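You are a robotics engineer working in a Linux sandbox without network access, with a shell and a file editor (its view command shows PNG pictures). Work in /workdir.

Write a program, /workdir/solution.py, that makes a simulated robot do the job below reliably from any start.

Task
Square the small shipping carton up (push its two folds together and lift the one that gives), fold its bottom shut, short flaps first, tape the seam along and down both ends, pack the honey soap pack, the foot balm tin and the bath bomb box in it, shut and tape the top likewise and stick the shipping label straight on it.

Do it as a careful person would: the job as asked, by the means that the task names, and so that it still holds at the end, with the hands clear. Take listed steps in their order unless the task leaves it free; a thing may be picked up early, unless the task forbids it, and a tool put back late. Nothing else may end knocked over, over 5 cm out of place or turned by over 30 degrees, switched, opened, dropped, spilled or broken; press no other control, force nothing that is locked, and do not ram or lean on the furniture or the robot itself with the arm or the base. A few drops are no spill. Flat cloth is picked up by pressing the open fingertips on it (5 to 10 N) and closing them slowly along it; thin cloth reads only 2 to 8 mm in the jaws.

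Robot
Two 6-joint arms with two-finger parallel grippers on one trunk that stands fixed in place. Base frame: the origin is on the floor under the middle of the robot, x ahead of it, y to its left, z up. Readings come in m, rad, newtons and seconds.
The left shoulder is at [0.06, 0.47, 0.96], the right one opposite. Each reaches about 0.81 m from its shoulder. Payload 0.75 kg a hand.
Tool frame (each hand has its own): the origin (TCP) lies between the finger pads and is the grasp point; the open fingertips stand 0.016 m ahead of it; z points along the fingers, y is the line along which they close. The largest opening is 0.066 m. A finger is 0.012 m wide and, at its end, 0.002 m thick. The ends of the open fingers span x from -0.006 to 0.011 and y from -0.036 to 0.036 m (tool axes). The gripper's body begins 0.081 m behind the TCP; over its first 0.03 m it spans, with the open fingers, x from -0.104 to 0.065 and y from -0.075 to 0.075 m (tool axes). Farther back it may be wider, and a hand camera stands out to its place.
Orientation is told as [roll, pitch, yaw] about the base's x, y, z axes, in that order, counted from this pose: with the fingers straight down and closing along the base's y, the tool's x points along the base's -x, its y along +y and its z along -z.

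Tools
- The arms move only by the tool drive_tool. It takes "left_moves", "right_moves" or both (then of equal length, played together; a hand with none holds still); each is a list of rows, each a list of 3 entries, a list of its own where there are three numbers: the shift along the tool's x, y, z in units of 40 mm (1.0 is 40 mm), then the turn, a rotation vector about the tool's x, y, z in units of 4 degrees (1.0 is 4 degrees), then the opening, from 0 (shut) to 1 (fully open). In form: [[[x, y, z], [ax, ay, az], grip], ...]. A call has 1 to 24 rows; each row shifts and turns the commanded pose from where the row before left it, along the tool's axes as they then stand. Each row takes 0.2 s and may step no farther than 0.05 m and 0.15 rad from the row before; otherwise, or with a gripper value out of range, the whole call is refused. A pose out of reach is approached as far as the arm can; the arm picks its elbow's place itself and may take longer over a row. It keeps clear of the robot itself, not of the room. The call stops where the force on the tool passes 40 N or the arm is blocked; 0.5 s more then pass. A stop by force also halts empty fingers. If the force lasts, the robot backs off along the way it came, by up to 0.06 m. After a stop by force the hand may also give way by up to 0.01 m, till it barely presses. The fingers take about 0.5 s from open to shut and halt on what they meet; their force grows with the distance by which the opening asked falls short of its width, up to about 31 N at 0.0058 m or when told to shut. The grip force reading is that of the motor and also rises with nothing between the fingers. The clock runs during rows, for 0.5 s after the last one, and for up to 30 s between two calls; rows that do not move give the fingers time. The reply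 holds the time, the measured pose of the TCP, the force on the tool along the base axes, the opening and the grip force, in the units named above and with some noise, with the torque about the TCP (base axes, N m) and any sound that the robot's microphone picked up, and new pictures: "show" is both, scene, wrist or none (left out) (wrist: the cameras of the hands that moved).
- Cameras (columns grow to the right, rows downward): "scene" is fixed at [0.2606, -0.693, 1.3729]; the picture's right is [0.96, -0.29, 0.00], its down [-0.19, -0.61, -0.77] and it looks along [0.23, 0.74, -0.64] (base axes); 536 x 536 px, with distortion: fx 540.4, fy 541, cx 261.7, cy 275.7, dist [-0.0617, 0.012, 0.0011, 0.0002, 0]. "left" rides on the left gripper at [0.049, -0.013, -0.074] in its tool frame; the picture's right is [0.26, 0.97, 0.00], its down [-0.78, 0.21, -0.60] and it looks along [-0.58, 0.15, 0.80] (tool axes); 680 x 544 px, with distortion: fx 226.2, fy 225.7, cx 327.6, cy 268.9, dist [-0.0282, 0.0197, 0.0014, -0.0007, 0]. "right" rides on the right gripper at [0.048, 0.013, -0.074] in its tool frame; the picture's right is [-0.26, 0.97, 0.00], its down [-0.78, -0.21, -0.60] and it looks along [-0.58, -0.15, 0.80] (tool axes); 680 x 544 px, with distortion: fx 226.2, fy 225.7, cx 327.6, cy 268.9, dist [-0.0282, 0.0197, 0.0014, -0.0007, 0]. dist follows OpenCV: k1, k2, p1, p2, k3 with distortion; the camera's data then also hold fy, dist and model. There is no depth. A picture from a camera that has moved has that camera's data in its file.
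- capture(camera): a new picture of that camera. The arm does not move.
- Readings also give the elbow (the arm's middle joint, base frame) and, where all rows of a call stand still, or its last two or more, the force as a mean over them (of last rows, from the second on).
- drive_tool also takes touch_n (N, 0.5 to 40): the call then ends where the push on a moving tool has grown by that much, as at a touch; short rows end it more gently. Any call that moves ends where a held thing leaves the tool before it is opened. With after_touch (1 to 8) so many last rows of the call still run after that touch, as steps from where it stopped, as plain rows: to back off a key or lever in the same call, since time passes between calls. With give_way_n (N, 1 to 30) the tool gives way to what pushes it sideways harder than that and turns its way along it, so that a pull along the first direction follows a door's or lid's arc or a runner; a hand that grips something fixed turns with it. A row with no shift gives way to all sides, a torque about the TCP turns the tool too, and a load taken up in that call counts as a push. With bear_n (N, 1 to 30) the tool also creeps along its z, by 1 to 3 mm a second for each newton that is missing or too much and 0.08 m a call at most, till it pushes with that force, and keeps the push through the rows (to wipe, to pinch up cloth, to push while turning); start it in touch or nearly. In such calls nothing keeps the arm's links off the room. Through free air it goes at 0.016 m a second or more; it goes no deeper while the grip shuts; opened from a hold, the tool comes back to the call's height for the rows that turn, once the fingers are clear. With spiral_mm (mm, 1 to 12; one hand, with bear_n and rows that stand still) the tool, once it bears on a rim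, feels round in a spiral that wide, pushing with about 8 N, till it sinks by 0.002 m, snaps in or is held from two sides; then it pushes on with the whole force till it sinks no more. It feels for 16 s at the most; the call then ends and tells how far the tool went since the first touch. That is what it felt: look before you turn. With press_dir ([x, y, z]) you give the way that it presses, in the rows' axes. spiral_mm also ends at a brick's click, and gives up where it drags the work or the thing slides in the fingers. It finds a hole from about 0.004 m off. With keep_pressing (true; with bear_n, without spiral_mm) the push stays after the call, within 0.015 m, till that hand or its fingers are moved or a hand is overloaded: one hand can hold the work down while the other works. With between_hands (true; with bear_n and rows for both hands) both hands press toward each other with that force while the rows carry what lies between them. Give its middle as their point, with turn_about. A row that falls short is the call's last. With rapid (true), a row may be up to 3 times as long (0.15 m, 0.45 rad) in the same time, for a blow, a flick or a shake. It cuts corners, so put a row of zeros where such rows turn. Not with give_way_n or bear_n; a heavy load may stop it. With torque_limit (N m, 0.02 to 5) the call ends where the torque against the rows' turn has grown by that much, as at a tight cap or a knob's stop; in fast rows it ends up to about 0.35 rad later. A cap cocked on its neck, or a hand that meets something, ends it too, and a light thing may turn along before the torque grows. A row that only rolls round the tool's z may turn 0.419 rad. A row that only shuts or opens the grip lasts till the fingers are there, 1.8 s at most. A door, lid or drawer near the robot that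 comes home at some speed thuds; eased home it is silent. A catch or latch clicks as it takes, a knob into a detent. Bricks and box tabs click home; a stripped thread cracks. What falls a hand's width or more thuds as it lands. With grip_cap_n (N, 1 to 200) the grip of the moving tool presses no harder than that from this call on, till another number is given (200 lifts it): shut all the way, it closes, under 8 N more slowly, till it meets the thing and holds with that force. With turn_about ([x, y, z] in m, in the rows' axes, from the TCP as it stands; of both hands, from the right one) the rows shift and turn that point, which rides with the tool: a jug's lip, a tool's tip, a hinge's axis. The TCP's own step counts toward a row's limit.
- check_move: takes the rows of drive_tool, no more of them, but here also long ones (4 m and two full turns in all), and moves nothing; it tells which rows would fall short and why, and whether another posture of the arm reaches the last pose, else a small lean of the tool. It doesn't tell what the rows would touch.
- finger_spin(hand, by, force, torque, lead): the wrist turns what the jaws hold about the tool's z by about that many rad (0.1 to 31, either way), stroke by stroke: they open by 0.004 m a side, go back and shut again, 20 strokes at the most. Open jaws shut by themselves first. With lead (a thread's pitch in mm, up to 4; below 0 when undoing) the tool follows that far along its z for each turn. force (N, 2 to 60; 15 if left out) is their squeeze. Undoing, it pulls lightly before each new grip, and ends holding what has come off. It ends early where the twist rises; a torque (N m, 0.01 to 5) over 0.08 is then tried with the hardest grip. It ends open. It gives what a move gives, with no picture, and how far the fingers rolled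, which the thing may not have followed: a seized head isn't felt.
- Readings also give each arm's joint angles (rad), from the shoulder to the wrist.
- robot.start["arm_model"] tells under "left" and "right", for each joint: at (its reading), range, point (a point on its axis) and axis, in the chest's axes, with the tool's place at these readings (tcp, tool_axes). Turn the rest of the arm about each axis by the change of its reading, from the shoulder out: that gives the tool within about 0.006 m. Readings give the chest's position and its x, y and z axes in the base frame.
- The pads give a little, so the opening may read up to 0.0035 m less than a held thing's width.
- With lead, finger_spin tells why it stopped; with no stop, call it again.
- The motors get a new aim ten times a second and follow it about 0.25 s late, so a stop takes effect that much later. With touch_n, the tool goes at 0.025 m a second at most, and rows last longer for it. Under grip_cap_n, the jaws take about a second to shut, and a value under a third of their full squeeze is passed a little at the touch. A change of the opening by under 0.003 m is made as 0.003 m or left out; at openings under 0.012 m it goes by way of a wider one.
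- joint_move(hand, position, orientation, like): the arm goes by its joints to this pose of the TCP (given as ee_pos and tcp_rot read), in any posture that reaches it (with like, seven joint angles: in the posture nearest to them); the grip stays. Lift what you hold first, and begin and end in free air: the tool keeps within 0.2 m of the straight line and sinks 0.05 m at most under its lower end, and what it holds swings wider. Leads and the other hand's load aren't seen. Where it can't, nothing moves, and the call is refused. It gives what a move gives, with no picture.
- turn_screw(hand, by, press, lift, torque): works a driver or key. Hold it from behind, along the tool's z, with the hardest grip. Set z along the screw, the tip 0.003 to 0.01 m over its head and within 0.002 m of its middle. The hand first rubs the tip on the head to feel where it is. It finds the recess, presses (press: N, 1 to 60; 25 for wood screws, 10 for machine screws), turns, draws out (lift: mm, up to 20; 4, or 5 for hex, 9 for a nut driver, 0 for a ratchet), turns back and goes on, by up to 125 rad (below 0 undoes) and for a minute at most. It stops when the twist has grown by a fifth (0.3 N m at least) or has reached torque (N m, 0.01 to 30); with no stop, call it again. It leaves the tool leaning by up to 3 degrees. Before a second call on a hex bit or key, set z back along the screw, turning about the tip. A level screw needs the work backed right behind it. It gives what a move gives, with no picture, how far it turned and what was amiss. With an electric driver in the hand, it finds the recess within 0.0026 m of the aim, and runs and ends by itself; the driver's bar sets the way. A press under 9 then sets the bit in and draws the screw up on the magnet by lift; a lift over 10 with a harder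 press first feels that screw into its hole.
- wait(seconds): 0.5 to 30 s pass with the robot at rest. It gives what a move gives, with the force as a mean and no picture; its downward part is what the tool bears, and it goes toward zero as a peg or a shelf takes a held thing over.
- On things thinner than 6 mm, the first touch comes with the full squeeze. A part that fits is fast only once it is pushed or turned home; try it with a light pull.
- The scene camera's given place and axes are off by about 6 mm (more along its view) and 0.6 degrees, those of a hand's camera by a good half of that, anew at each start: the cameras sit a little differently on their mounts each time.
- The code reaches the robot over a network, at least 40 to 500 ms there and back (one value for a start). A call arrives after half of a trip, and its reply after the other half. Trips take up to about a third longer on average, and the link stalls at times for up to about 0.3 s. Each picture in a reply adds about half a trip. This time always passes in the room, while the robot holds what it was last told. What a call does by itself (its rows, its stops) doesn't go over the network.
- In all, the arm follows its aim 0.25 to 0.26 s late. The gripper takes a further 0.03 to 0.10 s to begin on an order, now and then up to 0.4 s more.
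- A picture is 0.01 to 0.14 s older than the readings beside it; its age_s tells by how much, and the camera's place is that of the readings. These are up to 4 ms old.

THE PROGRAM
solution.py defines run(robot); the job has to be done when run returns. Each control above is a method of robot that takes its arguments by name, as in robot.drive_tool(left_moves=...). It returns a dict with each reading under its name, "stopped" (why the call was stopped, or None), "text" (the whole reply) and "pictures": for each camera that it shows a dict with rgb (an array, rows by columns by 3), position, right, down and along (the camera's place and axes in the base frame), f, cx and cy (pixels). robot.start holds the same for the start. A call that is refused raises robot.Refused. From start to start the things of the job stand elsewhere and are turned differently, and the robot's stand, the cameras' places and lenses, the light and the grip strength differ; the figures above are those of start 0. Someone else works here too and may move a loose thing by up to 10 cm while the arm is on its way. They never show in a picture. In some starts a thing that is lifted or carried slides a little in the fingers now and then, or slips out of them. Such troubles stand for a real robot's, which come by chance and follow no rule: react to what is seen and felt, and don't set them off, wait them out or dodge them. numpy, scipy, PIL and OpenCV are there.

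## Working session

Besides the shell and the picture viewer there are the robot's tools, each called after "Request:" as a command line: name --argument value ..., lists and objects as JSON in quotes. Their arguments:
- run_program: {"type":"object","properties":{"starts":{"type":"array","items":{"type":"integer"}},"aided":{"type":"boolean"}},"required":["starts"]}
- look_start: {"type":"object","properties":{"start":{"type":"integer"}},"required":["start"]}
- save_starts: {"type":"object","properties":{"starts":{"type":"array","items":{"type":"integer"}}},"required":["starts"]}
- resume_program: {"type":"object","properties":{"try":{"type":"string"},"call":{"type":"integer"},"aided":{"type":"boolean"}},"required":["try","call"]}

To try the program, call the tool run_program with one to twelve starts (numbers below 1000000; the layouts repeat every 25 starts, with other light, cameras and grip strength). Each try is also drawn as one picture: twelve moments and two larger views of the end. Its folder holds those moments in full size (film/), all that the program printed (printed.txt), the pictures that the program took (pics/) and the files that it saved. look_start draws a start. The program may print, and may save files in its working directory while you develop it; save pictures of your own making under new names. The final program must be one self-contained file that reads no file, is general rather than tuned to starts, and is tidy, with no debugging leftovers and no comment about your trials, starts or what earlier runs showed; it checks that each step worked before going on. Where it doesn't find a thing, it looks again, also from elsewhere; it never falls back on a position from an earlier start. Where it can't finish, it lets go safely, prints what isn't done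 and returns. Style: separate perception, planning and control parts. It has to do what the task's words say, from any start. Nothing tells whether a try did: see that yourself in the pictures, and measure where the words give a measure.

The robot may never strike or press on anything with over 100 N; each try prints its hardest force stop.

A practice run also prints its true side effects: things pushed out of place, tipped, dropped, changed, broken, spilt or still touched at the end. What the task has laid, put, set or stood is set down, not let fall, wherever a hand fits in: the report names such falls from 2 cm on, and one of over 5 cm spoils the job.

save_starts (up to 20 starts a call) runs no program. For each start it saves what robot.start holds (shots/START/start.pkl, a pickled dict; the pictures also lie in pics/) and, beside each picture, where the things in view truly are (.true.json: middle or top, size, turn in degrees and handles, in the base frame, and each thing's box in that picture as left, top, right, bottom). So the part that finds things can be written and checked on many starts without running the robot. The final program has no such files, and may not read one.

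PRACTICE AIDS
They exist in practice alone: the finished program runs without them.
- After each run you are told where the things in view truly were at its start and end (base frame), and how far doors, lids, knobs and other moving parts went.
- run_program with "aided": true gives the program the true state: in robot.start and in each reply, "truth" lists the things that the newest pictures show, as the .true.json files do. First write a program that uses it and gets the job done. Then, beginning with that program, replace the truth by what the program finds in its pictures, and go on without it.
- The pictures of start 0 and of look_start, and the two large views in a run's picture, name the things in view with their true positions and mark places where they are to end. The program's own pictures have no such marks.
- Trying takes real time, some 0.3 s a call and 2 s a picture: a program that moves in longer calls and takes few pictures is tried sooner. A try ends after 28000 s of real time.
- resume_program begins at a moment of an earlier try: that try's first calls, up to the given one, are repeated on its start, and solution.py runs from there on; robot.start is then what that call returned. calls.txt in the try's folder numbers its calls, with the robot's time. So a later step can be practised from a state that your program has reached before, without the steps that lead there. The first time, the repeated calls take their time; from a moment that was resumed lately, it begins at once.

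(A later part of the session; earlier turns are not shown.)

```bash
cd /workdir && cat src/d_plan.py
```

```text
from d_ways import *

# ======================================================================
# Planning: postures, ways through free air and choice among ways of working
# ======================================================================

AMPLE = 0.012
ENOUGH = 0.005
PACKING_LIFT = 0.185
TILTS = (0, 20, -20, -38, 34)
ASIDE, BETWEEN = np.array([0.5, 0.42]), np.array([0.38, 0.05])
DABS = ((0.03, 0), (0.0, 0), (-0.025, 0), (-0.048, 0), (0.048, 0))
ARRANGEMENTS = list(itertools.product((1, -1), repeat=2))
REST = np.array([5.0, -25.0, 110.0, 0.0, 85.0, -60.0]) * DEG
SURVEY = np.array([[45, 15, 85, 5, 60, 10], [70, -10, 100, -20, 70, 115], [65, 10, 110, -40, 80, -25],
                   [75, -20, 145, 85, -35, 90], [45, 15, 100, 160, -40, -5], [15, 0, 110, -155, -50, -20],
                   [35, 25, 70, -160, -90, 15], [-10, -5, 120, 0, 65, -90]]) * DEG


def leeway(qs):
    """How far a series of postures keeps from joint limits, jumps, a straight wrist and the own forearm, in m."""
    limits = 0.1 * np.minimum(qs - JOINT_MIN, JOINT_MAX - qs).min()
    smooth = 0.03 * (1.5 - np.abs(np.diff(qs, axis=0)).max(initial=0))
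    straight = 0.1 * (np.abs(qs[:, 4]).min() - 0.06)
    cramped = 0.1 * (2.2 - np.abs(qs[:, 4]) - 0.45 * np.maximum(0, np.sign(qs[:, 4]) * -np.cos(qs[:, 5]))).min()
    return min(limits, smooth, straight, cramped)


def sweep(linkage, first, last, width, held):
    """The blocks of an arm, and of what it holds, on the way from one posture to another."""
    found = []
    for q in np.linspace(first, last, 2 + int(np.abs(last - first).max() / (5 * DEG))):
        pose = linkage.forward(q)
        found += [arm_blocks(linkage, q, width), pose.p + held @ pose.R.T]
    return np.concatenate(found)


def halts(linkage, first, last):
    """Postures that cut a swing into pieces over which the hand keeps near a straight line."""
    places = np.array([linkage.forward(q).p for q in np.linspace(first, last, 9)])
    stray = np.linalg.norm(places - np.linspace(places[0], places[-1], 9), axis=1).max()
    if stray < 0.14 and places[:, 2].min() > places[[0, -1], 2].min() - 0.03:
        return [last]
    middle = (first + last) / 2
    return halts(linkage, first, middle) + halts(linkage, middle, last)


def ways_out(linkage, q):
    """Postures above and behind a posture, by way of which it may be left or reached."""
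    pose = linkage.forward(q)
    poses = [pose.but(0.06 * Z), pose.but(0.14 * Z), pose.back(0.06), pose.back(0.06).but(0.1 * Z)]
    found = [other for other in (linkage.nearest(p, q) for p in poses) if other is not None and np.abs(other - q).max() < 1.5]
    return [q] + found + [q - np.array([0, 0.35, 0, 0, 0, 0]), np.concatenate([[q[0] / 2, -0.3, 1.45], q[3:]])]


def route(linkage, start, goal, width, obstacles, held=NOTHING):
    """Postures by which the arm swings clear of the obstacles from one posture to another."""
    outs, ins = ways_out(linkage, start), ways_out(linkage, goal)
    paths = [[start, a, b, goal] for a in outs for b in ins]
    paths += [[start, a, middle, b, goal] for a in outs for b in ins for middle in (outs[-1], ins[-1])]
    paths.sort(key=lambda path: sum(0.3 + np.abs((b - a) * (2, 2, 2, 1, 1, 0.5)).max()
                                    for a, b in zip(path, path[1:]) if a is not b))
    known = {}

    def room(a, b):
        if (id(a), id(b)) not in known:
            known[id(a), id(b)] = clearance(sweep(linkage, a, b, width, held), obstacles)
        return known[id(a), id(b)]

    tightest = min(room(start, start), room(goal, goal))
    for wanted in (0.025, 0.012, 0.004):
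        for path in paths:
            if all(room(a, b) >= min(wanted, room(a, a) - 0.002, room(b, b) - 0.002) and room(b, b) >= min(wanted, tightest)
                   for a, b in zip(path, path[1:])):
                return [q for a, b in zip(path, path[1:]) if a is not b for q in halts(linkage, a, b)]
    raise Failed("no free way for the arm")


def spot_of(carton):
    return np.append(carton.middle[:2], carton.azimuth)


def apart(spot, other):
    return np.linalg.norm((spot - other) * (1, 1, 0.002))


class Stroke:
    """A way that a hand can follow: its postures, the blocks of the arm at each, and the least room it leaves.

    The partner is the other hand's stroke, and the places are those of the thing that is moved.
    """

    def __init__(self, room, hand=None, way=None, postures=None, blocks=None, partner=None, places=()):
        self.room, self.hand, self.way = room, hand, way
        self.postures, self.blocks, self.partner, self.places = postures, blocks, partner, places

    @property
    def hands(self):
        return {self.hand} | (set() if self.partner is None else self.partner.hands)

    @property
    def swept(self):
        return np.concatenate([self.blocks.reshape(-1, 8, 3), NOTHING if self.partner is None else self.partner.swept]
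                              + [place.blocks() for place in self.places])


def best(strokes, wanted=AMPLE):
    """The first stroke with the room that is wanted, or else the one with the most."""
    top = Stroke(-1.0)
    for stroke in strokes:
        top = max(top, stroke, key=lambda one: one.room)
        if top.room >= wanted:
            break
    return top


class Planner:
    """Chooses among ways, and chooses where the carton is to stand for them."""

    def __init__(self, world):
        self.world = world
        self.linkage = {hand: world.rig.linkage(hand) for hand in HANDS}
        self.fixed = np.concatenate([TRUNK, world.leaflet.blocks(), world.feeder.blocks()])
        self.floor = -1.0

    def obstacles(self, moved):
        """The fixed things, and the loose ones but for the carton and those that are named as moved."""
        return np.concatenate([self.fixed] + [thing.bulk() for name, thing in self.world.things.items()
                                              if name not in ("carton", LABEL.name, *moved)])

    def strokes(self, hand, ways, near=NOTHING, partner=None, together=False, held=NOTHING, others=NOTHING, places=(), moved=()):
        """Strokes along the ways. The fingers may touch what is near; the partner moves along or has ended its way."""
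        linkage, near, around = self.linkage[hand], np.concatenate([near, TABLE_TOP]), self.obstacles(moved)
        others = np.concatenate([around, others])
        for way in ways:
            slack = min([AMPLE if partner is None else partner.room] + [linkage.slack(pose) for pose in way])
            if slack <= max(self.floor, 0.0):
                yield Stroke(slack - AMPLE)
                continue
            for qs in np.unwrap([linkage.postures(pose) for pose in way], axis=0).swapaxes(0, 1):
                room = min(slack, leeway(qs))
                if room <= max(self.floor, 0.0):
                    yield Stroke(room - AMPLE)
                    continue
                bodies = np.array([body_blocks(linkage, q) for q in qs])
                blocks = np.concatenate([bodies, [np.concatenate([finger_blocks(p), p.p + held @ p.R.T]) for p in way]], 1)
                room = min(room, clearance(blocks.reshape(-1, 8, 3), others, AMPLE),
                           clearance(bodies.reshape(-1, 8, 3), near, AMPLE) + 0.008)
                if places and room > self.floor:
                    allowance = max(0.002, 0.008 - clearance(places[0].blocks(), around, AMPLE))
                    room = min(room, clearance(np.concatenate([place.blocks() for place in places]), around, AMPLE) + allowance)
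                if partner is not None and room > self.floor:
                    pairs = zip(blocks, partner.blocks) if together else [(blocks.reshape(-1, 8, 3), partner.blocks[-1])]
                    room = min([room] + [clearance(a, b, 0.025) - 0.005 for a, b in pairs])
                yield Stroke(room, hand, way, qs, blocks, partner, places)

    def pair(self, first, second):
        """The best stroke of those that second gives for each of the first strokes as its partner."""
        return best(stroke for one in first
                    for stroke in (second(one) if one.room > max(self.floor, 0.0) else [one]))

    def both(self, left_ways, right_ways, places):
        """The right hand's stroke, with the left hand's as its partner that moves along."""
        right_ways = list(right_ways)
        return self.pair(self.strokes("left", left_ways, places=places),
                         lambda left: self.strokes("right", right_ways, NOTHING, left, True, places=places))

    def watch(self, hand, point, obstacles):
        return best(self.strokes(hand, watch_ways(hand, point), others=obstacles + 0.03 * Z))

    def putting(self, hand, grip, lift, obstacles=NOTHING, moved=GOODS_NAMES):
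        return best(self.strokes(hand, [[grip.but(lift * Z), grip]], others=obstacles, moved=moved))

    def transfer(self, good, goals, lift, obstacles, moved):
        """The stroke that takes one of the goods to the first goal, given with its grip, that a hand can bring it to."""
        picks = {}

        def strokes():
            for (goal, grip), hand in ((pair, hand) for pair in itertools.islice(goals, 700) for hand in HANDS):
                if self.putting(hand, grip, lift, obstacles, moved).room <= 0:
                    continue
                for k, twin in sorted(enumerate(twins(good)), key=lambda one: -one[1].R[:, 0] @ goal.R[:, 0]):
                    pick = grip.carried(goal, twin)
                    key = hand, k, round(pick.R[2, 0], 2)
                    if key not in picks:
                        picks[key] = self.putting(hand, pick.but(width=OPEN), lift, obstacles, moved).room
                    if picks[key] > 0:
                        places = carry(twin, goal, lift)
                        yield from self.strokes(hand, [transfer_way(pick, places)], others=obstacles, places=places, moved=moved)

        return best(strokes(), ENOUGH)

    def arranging(self, carton, arrangement):
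        """The room that the left hand has to bring the goods into the carton in an arrangement."""
        return min(max(self.putting("left", grip, PACKING_LIFT).room for _, grip in slots(carton, good, arrangement))
                   for good in GOODS)

    def arrangement(self, carton):
        return max(ARRANGEMENTS, key=lambda one: self.arranging(carton, one))

    def packing(self, carton):
        yield Stroke(self.arranging(carton, self.arrangement(carton)))

    def packing_in(self, good, carton, arrangement, moved=()):
        return self.transfer(good, slots(carton, good, arrangement), PACKING_LIFT, carton.blocks(), [good.name, *moved])

    def free_places(self, good, near):
        """Places for one of the goods on the free table, the nearest to a point first."""
        spots = map(np.array, itertools.product(np.arange(0.22, 0.63, 0.025), np.arange(-0.15, 0.55, 0.025)))
        taken = np.concatenate([self.obstacles([good.name]), self.world.carton.blocks()])
        for spot, yaw in itertools.product(sorted(spots, key=lambda one: np.linalg.norm(one - near)), (0, 45, 90, 135)):
            if yaw < max(good.symmetry, 1):
                goal = good.centred(spot, about_z((azimuth_of(SHOULDER["left"][:2] - spot) + yaw) * DEG)).resting(TABLE + 0.002)
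                if self.world.margin(goal.blocks()) > 0.02 and clearance(goal.blocks(), taken) > 0.03:
                    yield goal

    def putting_down(self, good, goals):
        grips = ((twin, grip_on(twin, tilt)) for goal in goals for tilt in TILTS for twin in twins(goal))
        return self.transfer(good, grips, 0.06, self.world.carton.blocks(), [good.name])

    def parking(self, good, carton, moved):
        """The stroke that takes one of the goods to where it is out of the way and can be packed from later.

        If no hand reaches both places, the stroke takes it to where the left hand can go on with it.
        """
        arrangement = self.arrangement(carton)
        aside = (goal for goal in self.free_places(good, ASIDE) if self.packing_in(goal, carton, arrangement, moved).room > ENOUGH)
        between = (goal for goal in self.free_places(good, BETWEEN) if np.linalg.norm(goal.p - good.p) > 0.05
                   and self.putting("left", grip_on(goal, 20).but(width=OPEN), 0.06, moved=[good.name]).room > ENOUGH)
        direct = self.putting_down(good, itertools.islice(aside, 12))
        return direct if direct.room > 0 else self.putting_down(good, between)

    def drag(self, carton, goal):
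        """The stroke that turns the flat carton toward a goal by one of its corners, or else shifts it there."""
        yaw = np.clip(goal.azimuth - carton.azimuth, -30, 30)
        corners = [np.array([x, 0, z]) for x in (0.165, -0.165) for z in (0.105, -0.105, 0.0)] if abs(yaw) > 2.5 else []
        turns = sorted(((trailing_places(carton, pin, share * yaw), pin) for pin in corners for share in (1, 0.5)),
                       key=lambda one: apart(spot_of(one[0][-1]) * (1, 1, 3), spot_of(goal) * (1, 1, 3)))
        shifts = [(carry(carton, carton.centred(carton.middle + share * (goal.middle - carton.middle)), 0.0), along * X)
                  for share in (1, 0.5) for along in (0.0, 0.05, -0.05)]
        return best((stroke for places, pin in turns + shifts for hand in HANDS[::-1]
                     if min(self.world.margin(np.array([place.middle + place.R @ pin, place.middle])) for place in places) > 0.015
                     for stroke in self.strokes(hand, drag_ways(places, pin), places=places)), ENOUGH)

    def opening(self, carton):
        """The right hand's stroke that first opens the flat carton, with the left hand's stop as its partner."""
        return self.pair(self.strokes("left", [stop_way(carton)]),
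                         lambda stop: self.strokes("right", [opening_way(carton)], partner=stop))

    def bending(self, carton):
        """The right hand's stroke that opens the carton wide, with the left hand's stop as its partner."""
        stop = best(self.strokes("left", [stop_way(carton) + stop_leaving_way(carton)]))
        stroke = best(self.strokes("right", [sum(bending_ways(carton), [])]))
        stroke.partner, stroke.room = stop, min(stroke.room, stop.room)
        return stroke

    def lugging(self, carton, *goals, lift=0.0, flip=np.zeros(3)):
        """The stroke of a hand that takes the carton by a flap to the first of the goals that it can."""
        blocks, pinches = carton.blocks(), []
        for hand, side in (("left", NEAR), ("right", FAR), ("left", LEFT), ("right", RIGHT)):
            for way in pinch_ways(carton, side, (0.0, 0.025, -0.025), (0, 20, -20, 35, -35, 48, -48)):
                if (carton.flap(side) < 20 and best(self.strokes(hand, [way])).room > max(self.floor, 0.0)
                        and clearance(way[1].p + HAND_BODY @ way[1].R.T, blocks, 0.01) > 0.003):
                    pinches.append((hand, way))
        return best((stroke for goal in goals if pinches for places in [carry(carton, goal, lift, flip)] for hand, way in pinches
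                     for stroke in self.strokes(hand, [lugging_way(way, places)], places=places)), 0.008)

    def caging(self, carton, goal):
        """Both hands slide the shut carton to a goal."""
        places = carry(carton, goal, 0.0)
        return self.both(*(corner_ways(places, hand, (45, 30, 60), 0.005, 7) for hand in HANDS), places)

    def moving(self, carton, goal):
        """The stroke that brings the carton to a goal, or else the first of two that do."""
        mover = self.drag if carton.flat else self.caging if carton.shut else self.lugging
        direct = mover(carton, goal)
        if direct.room > ENOUGH / 2:
            return direct
        ends = spot_of(carton), spot_of(goal)
        shifts = itertools.product(np.arange(-0.12, 0.07, 0.03), np.arange(-0.12, 0.13, 0.04), range(-60, 61, 20))
        vias = (carton.placed(spot, spot[2]) for spot in sorted((np.mean(ends, 0) + shift for shift in shifts),
                                                                key=lambda one: sum(apart(one, end) ** 2 for end in ends)))
        for via in itertools.islice((via for via in vias if self.footing(via) > 0), 60):
            first = mover(carton, via)
            if first.room > ENOUGH / 2 and mover(via, goal).room > ENOUGH / 2:
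                return first
        return direct

    def shaping(self, shapes, left, right):
        """Both hands pinch opposite flaps and take the carton through these shapes."""
        return self.both(shaping_ways(shapes, left), shaping_ways(shapes, right), shapes)

    def truing(self, carton):
        return self.shaping([carton, carton.bent(0, 90 + 2 * np.sign(90 - carton.fold)).centred(carton.middle)], NEAR, FAR)

    def splaying(self, carton):
        start = carton.flap([LEFT, RIGHT])
        return self.shaping([carton.folded([LEFT, RIGHT], start + f * (-75 - start)) for f in steps(0, 1, 0.2)], LEFT, RIGHT)

    def turning(self, carton):
        """Both hands squeeze the carton and turn it over."""
        return best(self.both(*(corner_ways(places, hand, (20,), TURNING_AXIS, 12) for hand in HANDS), places)
                    for places in (turning_places(carton, sense) for sense in (1, -1)))

    def standing_up(self, carton, station):
        """The stroke that stands the lying carton up, at its station or else somewhere near."""
        nearby = (station.placed(carton.middle + (x, y, 0), carton.azimuth + yaw)
                  for yaw, x, y in itertools.product((30, 60, 0, -30), (0, -0.05), (0.05, 0, -0.05)))
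        goals = [goal for goal in (station, *nearby) if self.footing(goal) > 0]
        return self.lugging(carton, *goals, lift=0.025, flip=-np.pi / 2 * X)

    def squaring(self, carton, station):
        yield self.opening(carton)
        yield self.bending(carton.bent(0, 20))
        slid = carton.at(carton.p - 0.03 * carton.R[:, 0])
        yield Stroke(clearance(slid.bent(0, 135).blocks(), self.obstacles(())))
        yield self.standing_up(slid.bent(0, 90), station)
        yield self.standing_up(carton.bent(0, 90), station)

    def short_flap(self, carton, side):
        """One hand pinches another flap, then the other hand hooks the short flap."""
        hand, brace = HANDS if side == NEAR else HANDS[::-1]
        hook = best(self.strokes(hand, [hook_way(carton, side)]))
        if hook.room <= max(self.floor, 0.0):
            return hook
        pinches = pinch_ways(carton, FAR, (0.04, 0.025)) if side == NEAR else pinch_ways(carton, LEFT, (0.06, 0.03, 0.0))
        return self.pair(self.strokes(brace, pinches, carton.blocks()),
                         lambda pinch: self.strokes(hand, [hook.way], partner=pinch))

    def long_flaps(self, carton):
        """One hand folds its flap and stays on it while the other folds its own. A pinch braces a first flap that is fresh."""
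        near = carton.folded([RIGHT, LEFT], 90).blocks()
        first, second = sorted((("right", RIGHT), ("left", LEFT)), key=lambda one: carton.flap(one[1]) < BENT)

        def at(place):
            def forks(hand, side, partner=None):
                return self.strokes(hand, fork_ways(carton, side, place), near, partner)

            pinches = self.strokes("left", pinch_ways(carton, LEFT, (-place,)), near)
            leading = best(forks(*first)) if carton.flap(first[1]) > BENT else self.pair(pinches, lambda one: forks(*first, one))
            return self.pair([leading], lambda one: forks(*second, one))

        return best(map(at, (0.0, -0.03)))

    def hold(self, carton):
        return best(self.strokes("left", hold_ways(carton), carton.folded(range(4), 90).blocks()))

    def taping(self, carton, gun):
        """The gun's stroke from the far to the near end."""
        way = [pose for coming, rolling in tape_ways(carton, gun) for pose in coming + rolling]
        return best(self.strokes("right", [way], carton.blocks(), held=gun.bulk(), moved=[GUN.name]))

    def steady(self, carton, taping):
        """The left hand's stroke that holds the carton while the gun goes over its second half."""
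        return best(self.strokes("left", steady_ways(carton), carton.blocks(), others=taping.blocks[10:].reshape(-1, 8, 3)))

    def fetching(self, gun):
        return best(self.strokes("right", gun_ways(gun), moved=[GUN.name]))

    def peeling(self, label, carton):
        """The left hand's stroke that takes the label off the feeder, which its fingers come close to."""
        without_feeder = copy.copy(self)
        without_feeder.fixed = np.concatenate([TRUNK, self.world.leaflet.blocks()])
        return best(without_feeder.strokes("left", peeling_ways(label),
                                           self.world.feeder.blocks(), others=carton.blocks()))

    def laying(self, carton):
        """The left hand's stroke that lays the label."""
        return best(self.strokes("left", laying_ways(carton), carton.blocks()))

    def dabbing(self, carton, places, laying=None):
        """The right hand's stroke that presses the label on; the left hand may still hold it."""
        holder = NOTHING if laying is None else laying.blocks[-4:].reshape(-1, 8, 3)
        return best(self.strokes("right", dabbing_ways(carton, places), carton.blocks(), others=holder))

    def labelling(self, carton):
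        laying = self.laying(carton)
        yield laying
        yield self.dabbing(carton, DABS[:1], laying) if laying.way else laying
        yield self.dabbing(carton, DABS)
        yield self.peeling(self.world.things[LABEL.name], carton)

    def short_flaps(self, carton):
        square = carton.bent(0, 90).centred(carton.middle)
        if carton.flap(FAR) < LEVEL:
            yield self.short_flap(square.folded(NEAR, 90), FAR)
        if carton.flap(NEAR) < LEVEL:
            yield self.short_flap(square, NEAR)
            yield self.truing(carton)

    def sealing(self, carton):
        shut = carton.folded(range(4), 90)
        taping = self.taping(shut, gun_in_hand())
        yield taping
        yield self.hold(shut)
        yield self.steady(shut, taping) if taping.way else taping
        if min(carton.flap([RIGHT, LEFT])) < BENT:
            yield self.long_flaps(carton.folded([FAR, NEAR], 90))

    def footing(self, carton):
        """The room that a standing carton has to the table's edges and to the fixed things."""
        blocks, overhang = carton.blocks(), 0.02 if carton.angles[5] < BENT else 0.045
        return min((self.world.margin(blocks[:4]) + overhang) / 2, clearance(blocks, self.obstacles(()), AMPLE))

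    def room_for(self, carton, work, floor=-1.0):
        """The least room in a piece of work; the count stops as soon as it is down to the floor."""
        self.floor, room = floor, self.footing(carton)
        strokes = work(carton)
        while room > floor and (stroke := next(strokes, None)):
            room = min(room, stroke.room)
        self.floor = -1.0
        return room

    def station(self, carton, work, azimuths):
        """The carton turned and shifted to a place nearby where the work has room, and that room."""
        def room_at(spot, floor):
            return self.room_for(carton.placed(spot, spot[2]), work, floor)

        top = here = spot_of(carton)
        room = self.room_for(carton, work)
        spots = list(map(np.array, itertools.product(np.arange(0.28, 0.58, 0.03), np.arange(-0.32, 0.2, 0.03), azimuths)))
        for size in (None, 0.015, 0.015, 0.008, 0.008):
            if size:
                spots = [top + np.array(step) * (size, size, 400 * size) for step in itertools.product((-1, 0, 1), repeat=3)]
            for spot in sorted(spots, key=lambda one: apart(one, here)):
                if room < 0.008 and (found := room_at(spot, floor := max(room, -0.03) + 0.0005)) > floor:
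                    top, room = spot, found
        floor = min(room, 0.008) - 0.002
        for step in np.diag([0.01, 0.01, 3.0]):
            up, down = (len(list(itertools.takewhile(lambda k: room_at(top + k * way, floor) > floor, (1, 2, 3))))
                        for way in (step, -step))
            top = top + step * (up - down) / 2
        return carton.placed(top, top[2]), room
```

```bash
cd /workdir && cat src/e_ctl.py src/f_work.py
```

```text
from d_plan import *

# ======================================================================
# Control: soft arms with friction, driven by compensated joint aims
# ======================================================================

STIFFNESS = np.array([80.0, 240.0, 250.0, 72.0, 180.0, 31.0])
FRICTION = np.array([0.22, 0.15, 0.3, 0.15, 0.1, 0.3]) * DEG
FRICTION_PER_LOAD = np.array([0.0, 0.075, 0.03, 0.0, 0.0, 0.0]) * DEG
SAG_PER_LOAD = np.array([0.0, 0.14, 0.16, 0.0, 0.0, 0.0]) * DEG
LINK_WEIGHTS = (9.8, 9.0, 4.9)
SETTLED = np.array([0.15, 0.15, 0.25, 0.4, 0.4, 0.6]) * DEG
GIVE = 0.002
ROWS_PER_CALL = 24

# What a hand bears: the weight (N), and where it acts in tool axes.
GUN_HALF_LIFTED = 2.0, np.array([0.05, 0.0, 0.0])
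GUN_LIFTED = 4.5, np.array([0.065, 0.0, 0.05])
GOODS_WEIGHT = 0.8


def joint_torques(points, lines, force, at):
    return (lines * np.cross(at - points, force)).sum(1)


class Arm:
    """One arm: where it is meant to be, and the command that keeps it there."""

    def __init__(self, hand, reading):
        self.hand = hand
        self.linkage = self.drawing = Linkage(hand)
        self.load = None
        self.read(reading)
        self.rest_here(OPEN)

    def read(self, reading):
        self.q = np.delete(reading[self.hand + "_joint angles"], 2)
        self.width = reading[self.hand + "_grip_width"]
        self.force = np.array(reading[self.hand + "_ft_force"])

    def rest_here(self, width):
        self.aim, self.pose = self.q.copy(), self.now.but(width=width)
        self.sense, self.trim = np.zeros(6), np.zeros(6)
        self.sent, self.known = self.drawing.forward(self.q), False

    def calibrate(self, linkage):
        self.linkage = linkage
        self.pose = linkage.forward(self.aim).but(width=self.pose.width)

    @property
    def now(self):
        return self.linkage.forward(self.q).but(width=self.width)

    @property
    def lag(self):
        return self.pose.p - self.now.p

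    def blocks(self):
        return arm_blocks(self.linkage, self.q, self.width)

    def give(self, way):
        """How far the hand yields along a direction to each newton."""
        points, lines, p, _ = self.linkage.chain(self.aim)
        return (joint_torques(points, lines, way, p) ** 2 / STIFFNESS).sum()

    def command(self):
        """The pose to command so that the arm comes to rest at its aim and pushes as asked, and its joint angles."""
        points, lines, p, R = self.linkage.chain(self.aim)
        masses = (points[2], points[3], p - 0.11 * R[:, 2])
        own = sum(joint_torques(points, lines, -w * Z, at) * (np.arange(6) < n)
                  for w, at, n in zip(LINK_WEIGHTS, masses, (2, 3, 6)))
        outer = joint_torques(points, lines, -self.pose.push, p)
        if self.load is not None:
            outer += joint_torques(points, lines, -self.load[0] * Z, p + R @ self.load[1])
        friction = FRICTION + FRICTION_PER_LOAD * np.abs(own + outer)
        q = self.aim - SAG_PER_LOAD * own - outer / STIFFNESS + self.sense * friction + self.trim
        return self.drawing.forward(q), q

    def advance(self, pose, q):
        step = q - self.aim
        self.sense = np.clip(self.sense + step / (0.15 * DEG), -1, 1)
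        self.trim = self.trim * np.exp(-np.abs(step[:3]).sum() / 0.5)
        self.aim, self.pose = q, pose

    def row(self, pose):
        """Advance the aim to a nearby pose; the drive_tool row that does so."""
        q = self.linkage.nearest(pose, self.aim)
        if q is None or np.abs(q - self.aim).max() > 1.2:
            raise Failed(f"the {self.hand} hand cannot reach {pose.p.round(3)}")
        self.advance(pose, q)
        wanted, sent = self.command()[0], self.sent
        shift, twist = (wanted.p - sent.p) @ sent.R, turn_vector(sent.R.T @ wanted.R)
        f = min(1.0, 0.049 / (np.linalg.norm(shift) + 1e-9), 0.148 / (np.linalg.norm(twist) + 1e-9))
        self.sent = Pose(sent.p + sent.R @ shift * f, sent.R @ turn(twist * f))
        return [(shift * f / 0.04).tolist(), (twist * f / DEG / 4).tolist(), float(np.clip(pose.width / OPEN, 0, 1))]

    def correct(self):
        """Shift the command by what the joints lack; whether any did."""
        lack = self.aim - self.q
        off = np.abs(lack) > SETTLED
        self.trim = self.trim + lack * off * np.where(lack * self.sense < 0, 0.6, 1.0)
        self.sense = np.where(off, np.sign(lack), self.sense)
        return off.any()


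class Control:
    """Moves the two hands through poses."""

    def __init__(self, robot):
        self.robot = robot
        self.arm = {hand: Arm(hand, robot.start) for hand in HANDS}
        self.rips = 0

    def take(self, reading, hands):
        for arm in self.arm.values():
            arm.read(reading)
        self.rips += str(reading.get("heard")).count("rip")
        if reading["stopped"]:
            for hand in hands:
                self.arm[hand].rest_here(self.arm[hand].pose.width)
            raise Failed("a move was stopped: " + reading["stopped"])

    def follow(self, step=0.02, angle=0.1, hold=0, **ways):
        """Take the hands through equally many poses in straight pieces, and stay for so many rows."""
        ways = {hand: way if isinstance(way, list) else [way] for hand, way in ways.items()}
        before = {hand: copy.copy(self.arm[hand]) for hand in ways}
        rows = {hand: [] for hand in ways}
        try:
            for poses in zip(*ways.values()):
                pieces = {hand: (self.arm[hand].pose, pose) for hand, pose in zip(ways, poses)}
                count = max(1, *(int(np.ceil(size - 1e-6)) for a, b in pieces.values() for size in (
                    (np.linalg.norm(b.p - a.p) + GIVE * np.linalg.norm(b.push - a.push)) / step,
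                    np.linalg.norm(turn_vector(a.R.T @ b.R)) / angle)))
                for hand, (a, b) in pieces.items():
                    rows[hand] += [self.arm[hand].row(a.toward(b, (i + 1) / count)) for i in range(count)]
        except Failed:
            for hand, arm in before.items():
                vars(self.arm[hand]).update(vars(arm))
            raise
        for hand in ways:
            rows[hand] += [self.arm[hand].row(self.arm[hand].pose) for _ in range(hold)]
        for first in range(0, len(rows[hand]), ROWS_PER_CALL):
            part = {hand + "_moves": moves[first:first + ROWS_PER_CALL] for hand, moves in rows.items()}
            self.take(self.robot.drive_tool(**part), ways)

    def steer(self, way, **ways):
        """Follow poses against a resistance along a direction, and push more or less so that the hands keep to them."""
        before = np.array([self.arm[hand].lag @ way for hand in ways])
        extra = np.zeros(len(ways))
        for poses in zip(*ways.values()):
            for _ in range(2):
                self.follow(step=0.008, hold=1, **{hand: pose.but(push=pose.push + more * way)
                                                   for hand, pose, more in zip(ways, poses, extra)})
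                late = [self.arm[hand].lag @ way for hand in ways] - before
                extra = np.clip(extra + 0.8 * late / [self.arm[hand].give(way) for hand in ways], -5, 5)
                if np.abs(late).max() < 0.004:
                    break
            if any(abs(self.arm[hand].lag[2]) > 0.018 for hand in ways):
                raise Failed("a hand has met something on its way")

    def grip(self, **widths):
        self.follow(hold=3, **{hand: self.arm[hand].pose.but(width=width) for hand, width in widths.items()})

    def settle(self, *hands):
        """In free air, work off what sag and friction have left."""
        for _ in range(2):
            late = {hand: self.arm[hand].pose for hand in hands if self.arm[hand].correct()}
            if late:
                self.follow(hold=1, **late)

    def press(self, way_on=0.015, **pushes):
        """Go on along each added push until the hand bears on something with it, by way_on at most; how far each went."""
        starts = {hand: self.arm[hand].pose for hand in pushes}
        gone = dict.fromkeys(pushes, 0.0)
        for _ in range(5):
            self.follow(step=0.008, hold=1, **{hand: starts[hand].but(gone[hand] * unit(push), push=starts[hand].push + push)
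                                               for hand, push in pushes.items()})
            wanted = {hand: min(gone[hand] - self.arm[hand].lag @ unit(push), way_on) for hand, push in pushes.items()}
            if all(abs(wanted[hand] - gone[hand]) < 0.001 for hand in pushes):
                break
            gone = wanted
        return {hand: self.arm[hand].pose.p - starts[hand].p for hand in pushes}

    def wait(self, seconds):
        self.take(self.robot.wait(seconds=seconds), ())

    def swing(self, hand, q):
        """Go by the joints, through free air; this also tells the robot's command afresh. If it refuses, go by rows."""
        arm = self.arm[hand]
        before = copy.copy(arm)
        arm.trim = np.zeros(6)
        arm.advance(arm.linkage.forward(q).but(width=arm.pose.width), q)
        arm.sent, command = arm.command()
        try:
            reading = self.robot.joint_move(
                hand=hand, position=arm.sent.p.tolist(), like=np.insert(command, 2, 0.0).tolist(),
                orientation=Rotation.from_matrix(arm.sent.R @ FINGERS_DOWN).as_euler("xyz").tolist())
        except self.robot.Refused:
            vars(arm).update(vars(before))
            self.glide(hand, q)
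        else:
            arm.known = True
            self.take(reading, [hand])

    def glide(self, hand, q):
        arm = self.arm[hand]
        postures = np.linspace(arm.aim, q, 2 + int(np.abs(q - arm.aim).max() / 0.07))[1:]
        self.follow(step=0.03, hold=2, **{hand: [arm.linkage.forward(one).but(width=arm.pose.width) for one in postures]})
        if np.abs(arm.q - q).max() > 0.3:
            arm.rest_here(arm.pose.width)
            raise Failed(f"the {hand} arm has taken another posture than planned")

    def picture(self, camera):
        """A new picture, and the joint readings of the arm that carries its camera."""
        picture = self.robot.capture(camera=camera)["pictures"][camera]
        return picture, self.arm[camera].q.copy() if camera in HANDS else None
from e_ctl import *

# ======================================================================
# Seeing, planning and moving together: the means that all steps share
# ======================================================================

UNSEEN = np.array([box((172, 1000), (-1000, 1000), (700, 850)), box((600, 1000), (-800, 300), (700, 1020))])
CAMERAS = ("scene",) + HANDS
FOLDING_AZIMUTHS = (-25, -35, -45, -55, -65, -75, -85)
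PACKING_AZIMUTHS = (-15, -30, -45, -60, -75, -90)


class Worker:
    """Keeps track of the things, of what the hands hold (in tool axes) and of which hands must not be moved."""

    def __init__(self, robot):
        self.control, self.world, self.plan = Control(robot), World(), None
        self.arm = self.control.arm
        self.held, self.busy, self.unparked = {}, set(), set(GOODS_NAMES)
        self.folding_station = self.packing_station = self.views = None

    @property
    def carton(self):
        return self.world.carton

    def note(self, thing):
        self.world.things[thing.name] = thing
        return thing

    def arm_space(self, hand):
        """The blocks of an arm and of what it holds."""
        load = self.held[hand].carried(ORIGIN, self.arm[hand].now).bulk() if hand in self.held else NOTHING
        return np.concatenate([self.arm[hand].blocks(), load])

    def on_table(self, but=None):
        away = {but, LABEL.name} | {thing.name for thing in self.held.values()}
        return np.concatenate([thing.bulk() for name, thing in self.world.things.items() if name not in away])

    def travel(self, hand, q):
        """Swing an arm through free air to a posture; the other arm gives way if it is idle."""
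        arm, other = self.arm[hand], OTHER[hand]
        held = self.held[hand].bulk() if hand in self.held else NOTHING
        if other not in self.busy and clearance(sweep(arm.linkage, q, q, OPEN, held), self.arm_space(other)) < 0.015:
            self.rest(other)
        room = [UNSEEN, TRUNK[:1]] if self.plan is None else [TABLE_TOP, self.plan.fixed, self.on_table()]
        for posture in route(arm.linkage, arm.aim, q, arm.pose.width, np.concatenate(room + [self.arm_space(other)]), held):
            self.control.swing(hand, posture)

    def rest(self, *hands):
        for hand in hands:
            if np.abs(self.arm[hand].aim - REST).max() > 0.01:
                self.travel(hand, REST)

    def look(self, *cameras):
        self.control.wait(0.5)
        arms = np.concatenate([arm.blocks() for arm in self.arm.values()])
        return [self.world.view(arms, camera, *self.control.picture(camera)) for camera in cameras]

    def looks_around(self, hands):
        """Views from one survey posture after another."""
        for q in SURVEY:
            for hand in hands:
                self.travel(hand, q)
                yield from self.look(hand)
                self.rest(hand) if self.plan else None

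    def survey(self):
        """Look at the table from many sides, to correct the arms and cameras and to find everything."""
        self.rest(*HANDS)
        views = self.look(*CAMERAS)
        for hand in HANDS:
            views += self.looks_around([hand])
            self.rest(hand)
        missing = self.world.survey(views)
        if missing:
            raise Failed("not found: " + ", ".join(missing))
        self.plan = Planner(self.world)
        for hand in HANDS:
            self.arm[hand].calibrate(self.plan.linkage[hand])
        self.choose_stations()

    def choose_stations(self):
        """Where the carton is to stand for its short flaps and for packing, once the goods are out of the way."""
        cleared = copy.copy(self.world)
        cleared.things = {name: thing for name, thing in self.world.things.items() if name not in GOODS_NAMES}
        plan, tube = Planner(cleared), Carton().bent(0, 90).standing(np.array([0.39, -0.02]), -50)
        self.folding_station = plan.station(tube, plan.short_flaps, FOLDING_AZIMUTHS)[0]
        open_box = self.folding_station.folded(range(4), 90).upended().folded([RIGHT, LEFT], SPLAYED)
        self.packing_station = plan.station(open_box.placed(self.folding_station.middle, -50), plan.packing, PACKING_AZIMUTHS)[0]

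    def watch(self, point):
        """Views of a point from the scene camera and from both hands, the idle ones brought up to it."""
        for hand in HANDS:
            if hand not in self.busy and hand not in self.held:
                stroke = self.plan.watch(hand, point, np.concatenate([self.on_table(), self.arm_space(OTHER[hand])]))
                if stroke.room > 0:
                    self.begin(stroke, settle=False)
        return self.look(*CAMERAS)

    def find(self, *guesses):
        """A thing that is expected in one of these states, looked for from more and more places."""
        views = self.watch(self.note(guesses[0]).middle)
        more = self.looks_around([hand for hand in HANDS if hand not in self.busy and hand not in self.held])
        while (found := locate(guesses, views)) is None:
            added = list(itertools.islice(more, 2))
            if not added:
                raise Failed(f"the {guesses[0].name} is not to be found")
            views += added
        self.views = views
        return self.note(found)

    def begin(self, stroke, settle=True):
        """Bring the hands to where a stroke and its partner begin."""
        if stroke.partner is not None and stroke.partner.hand not in self.busy:
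            self.begin(stroke.partner)
            if stroke.partner.partner is not None:
                return
        hand, arm, start = stroke.hand, self.arm[stroke.hand], stroke.way[0]
        if np.abs(arm.aim - stroke.postures[0]).max() > 0.15 or not arm.known:
            self.travel(hand, stroke.postures[0])
        self.control.follow(**{hand: start.but(width=arm.pose.width if hand in self.held else None)})
        if settle:
            self.control.settle(hand)

    def make_way(self, stroke):
        """Get an idle arm out of the space that a stroke needs."""
        if stroke.room <= 0:
            raise Failed("the work is out of reach")
        self.rest(*(hand for hand in HANDS if hand not in stroke.hands | self.busy
                    and clearance(self.arm_space(hand), stroke.swept) < 0.025))

    def ready(self, name, planning):
        """Bring the hands to the start of a stroke on a thing, and correct the stroke by a look from there."""
        for _ in range(4):
            thing = self.world.things[name]
            stroke = planning(thing)
            self.make_way(stroke)
            self.begin(stroke)
            seen = confirm(thing, self.look(*CAMERAS))
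            if seen is None:
                self.find(thing)
            elif (stroke := planning(self.note(seen))).room > 0:
                self.begin(stroke)
                return stroke
        raise Failed(f"the {name} does not stay in reach")

    def follow(self, stroke, part, **options):
        """Take a hand along a part of its stroke, and its partner along the same part."""
        self.control.follow(**{one.hand: one.way[part] for one in (stroke, stroke.partner) if one}, **options)

    def take(self, name, planning):
        """Grip one of the goods and lift it; the stroke that goes on from there."""
        stroke = self.ready(name, planning)
        hand, (_, grip, lifted) = stroke.hand, stroke.way[:3]
        self.control.follow(step=0.01, **{hand: grip})
        self.control.grip(**{hand: 0.0})
        self.check_grip(hand, lifted.width - 0.004)
        self.held[hand] = stroke.places[0].carried(grip, ORIGIN)
        self.arm[hand].load = GOODS_WEIGHT, np.zeros(3)
        return stroke

    def check_grip(self, hand, width):
        if abs(self.arm[hand].width - width) > 0.007:
            raise Failed(f"the {hand} hand does not hold what it should")

    def let_go(self, hand, width):
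        self.control.grip(**{hand: width})
        self.held.pop(hand, None)
        self.arm[hand].load = None

    def move_good(self, name, planning):
        stroke = self.take(name, planning)
        hand, way = stroke.hand, stroke.way
        self.control.follow(**{hand: [pose.but(width=0.0) for pose in way[2:-2]]})
        self.check_grip(hand, way[-1].width - 0.004)
        self.control.settle(hand)
        self.control.follow(step=0.01, **{hand: way[-2].but(width=0.0)})
        self.let_go(hand, way[-1].width + 0.003)
        self.control.follow(**{hand: way[-1].but(width=way[-1].width + 0.003)})
        return self.note(stroke.places[-1])

    def parking(self, good):
        return self.plan.parking(good, self.packing_station, self.unparked)

    def parked(self, good):
        """Whether one of the goods lies beside the carton's stations, where it can be packed from."""
        station = self.packing_station
        return (good.p[1] > station.middle[1] + 0.18
                and self.plan.packing_in(good, station, self.plan.arrangement(station), self.unparked).room > ENOUGH / 2)

    def park(self, name):
        """Put one of the goods aside on the table."""
        for _ in range(3):
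            if self.parked(self.find(self.move_good(name, self.parking).resting())):
                return

    def clear_table(self):
        """Put the goods aside, the leftmost first, unless they lie as well where they are."""
        for good in sorted((thing for name, thing in self.world.things.items() if name in GOODS_NAMES), key=lambda one: -one.p[1]):
            stroke = self.parking(good)
            if stroke.room > 0 and not (self.parked(good) and np.linalg.norm(good.p[:2] - ASIDE) <
                                        np.linalg.norm(stroke.places[-1].p[:2] - ASIDE) + 0.04):
                self.park(good.name)
            self.unparked.discard(good.name)

    def pinch(self, *strokes):
        """Close the hands on the flaps that they stand over."""
        self.control.follow(step=0.01, **{stroke.hand: stroke.way[1] for stroke in strokes})
        self.control.grip(**{stroke.hand: 0.0 for stroke in strokes})

    def lug(self, stroke):
        """Move the carton, or its flaps, by one pinch or by two."""
        strokes = [one for one in (stroke, stroke.partner) if one]
        self.pinch(*strokes)
        self.control.follow(step=0.012, angle=0.06, hold=2,
                            **{one.hand: [pose.but(width=0.0) for pose in one.way[2:-1]] for one in strokes})
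        self.control.grip(**{one.hand: PINCH_OPENING for one in strokes})
        self.follow(stroke, -1)

    def drag(self, stroke):
        hand, way = stroke.hand, stroke.way
        self.control.follow(step=0.01, **{hand: way[1]})
        found = self.control.press(**{hand: -7 * Z})[hand]
        pull = 3 * (way[-2].p - way[1].p) / max(0.02, np.linalg.norm(way[-2].p - way[1].p))
        self.control.follow(step=0.01, **{hand: [pose.but(found, push=pull - 7 * Z) for pose in way[2:-1]]})
        self.control.follow(**{hand: self.arm[hand].now.but(0.05 * Z, 0.0)})

    def clamp(self, stroke):
        """Move the shut carton between the two hands."""
        self.follow(stroke, slice(1, 3), step=0.008, hold=2)
        self.follow(stroke, slice(3, -2), step=0.012, angle=0.07, hold=1)
        self.follow(stroke, slice(-2, None), step=0.01)

    def bring(self, work, azimuths, goal=None):
        """Move the carton until a piece of work can be done where it is, by way of a goal if one is given."""
        for attempt in range(9):
            room = self.plan.room_for(self.carton, work)
            arrived = goal is not None and apart(spot_of(self.carton), spot_of(goal)) < 0.012
            if room > (0.0 if arrived or attempt > 4 else ENOUGH):
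                return
            if goal is None or arrived:
                goal, most = self.plan.station(self.carton, work, azimuths)
                if most <= max(room + 0.002, 0.0):
                    break
            stroke = self.ready("carton", lambda carton: self.plan.moving(carton, carton.placed(goal.middle, goal.azimuth)))
            (self.drag if self.carton.flat else self.clamp if self.carton.shut else self.lug)(stroke)
            self.find(stroke.places[-1], self.carton)
        if self.plan.room_for(self.carton, work) <= 0:
            raise Failed("the carton cannot be brought into reach")
```

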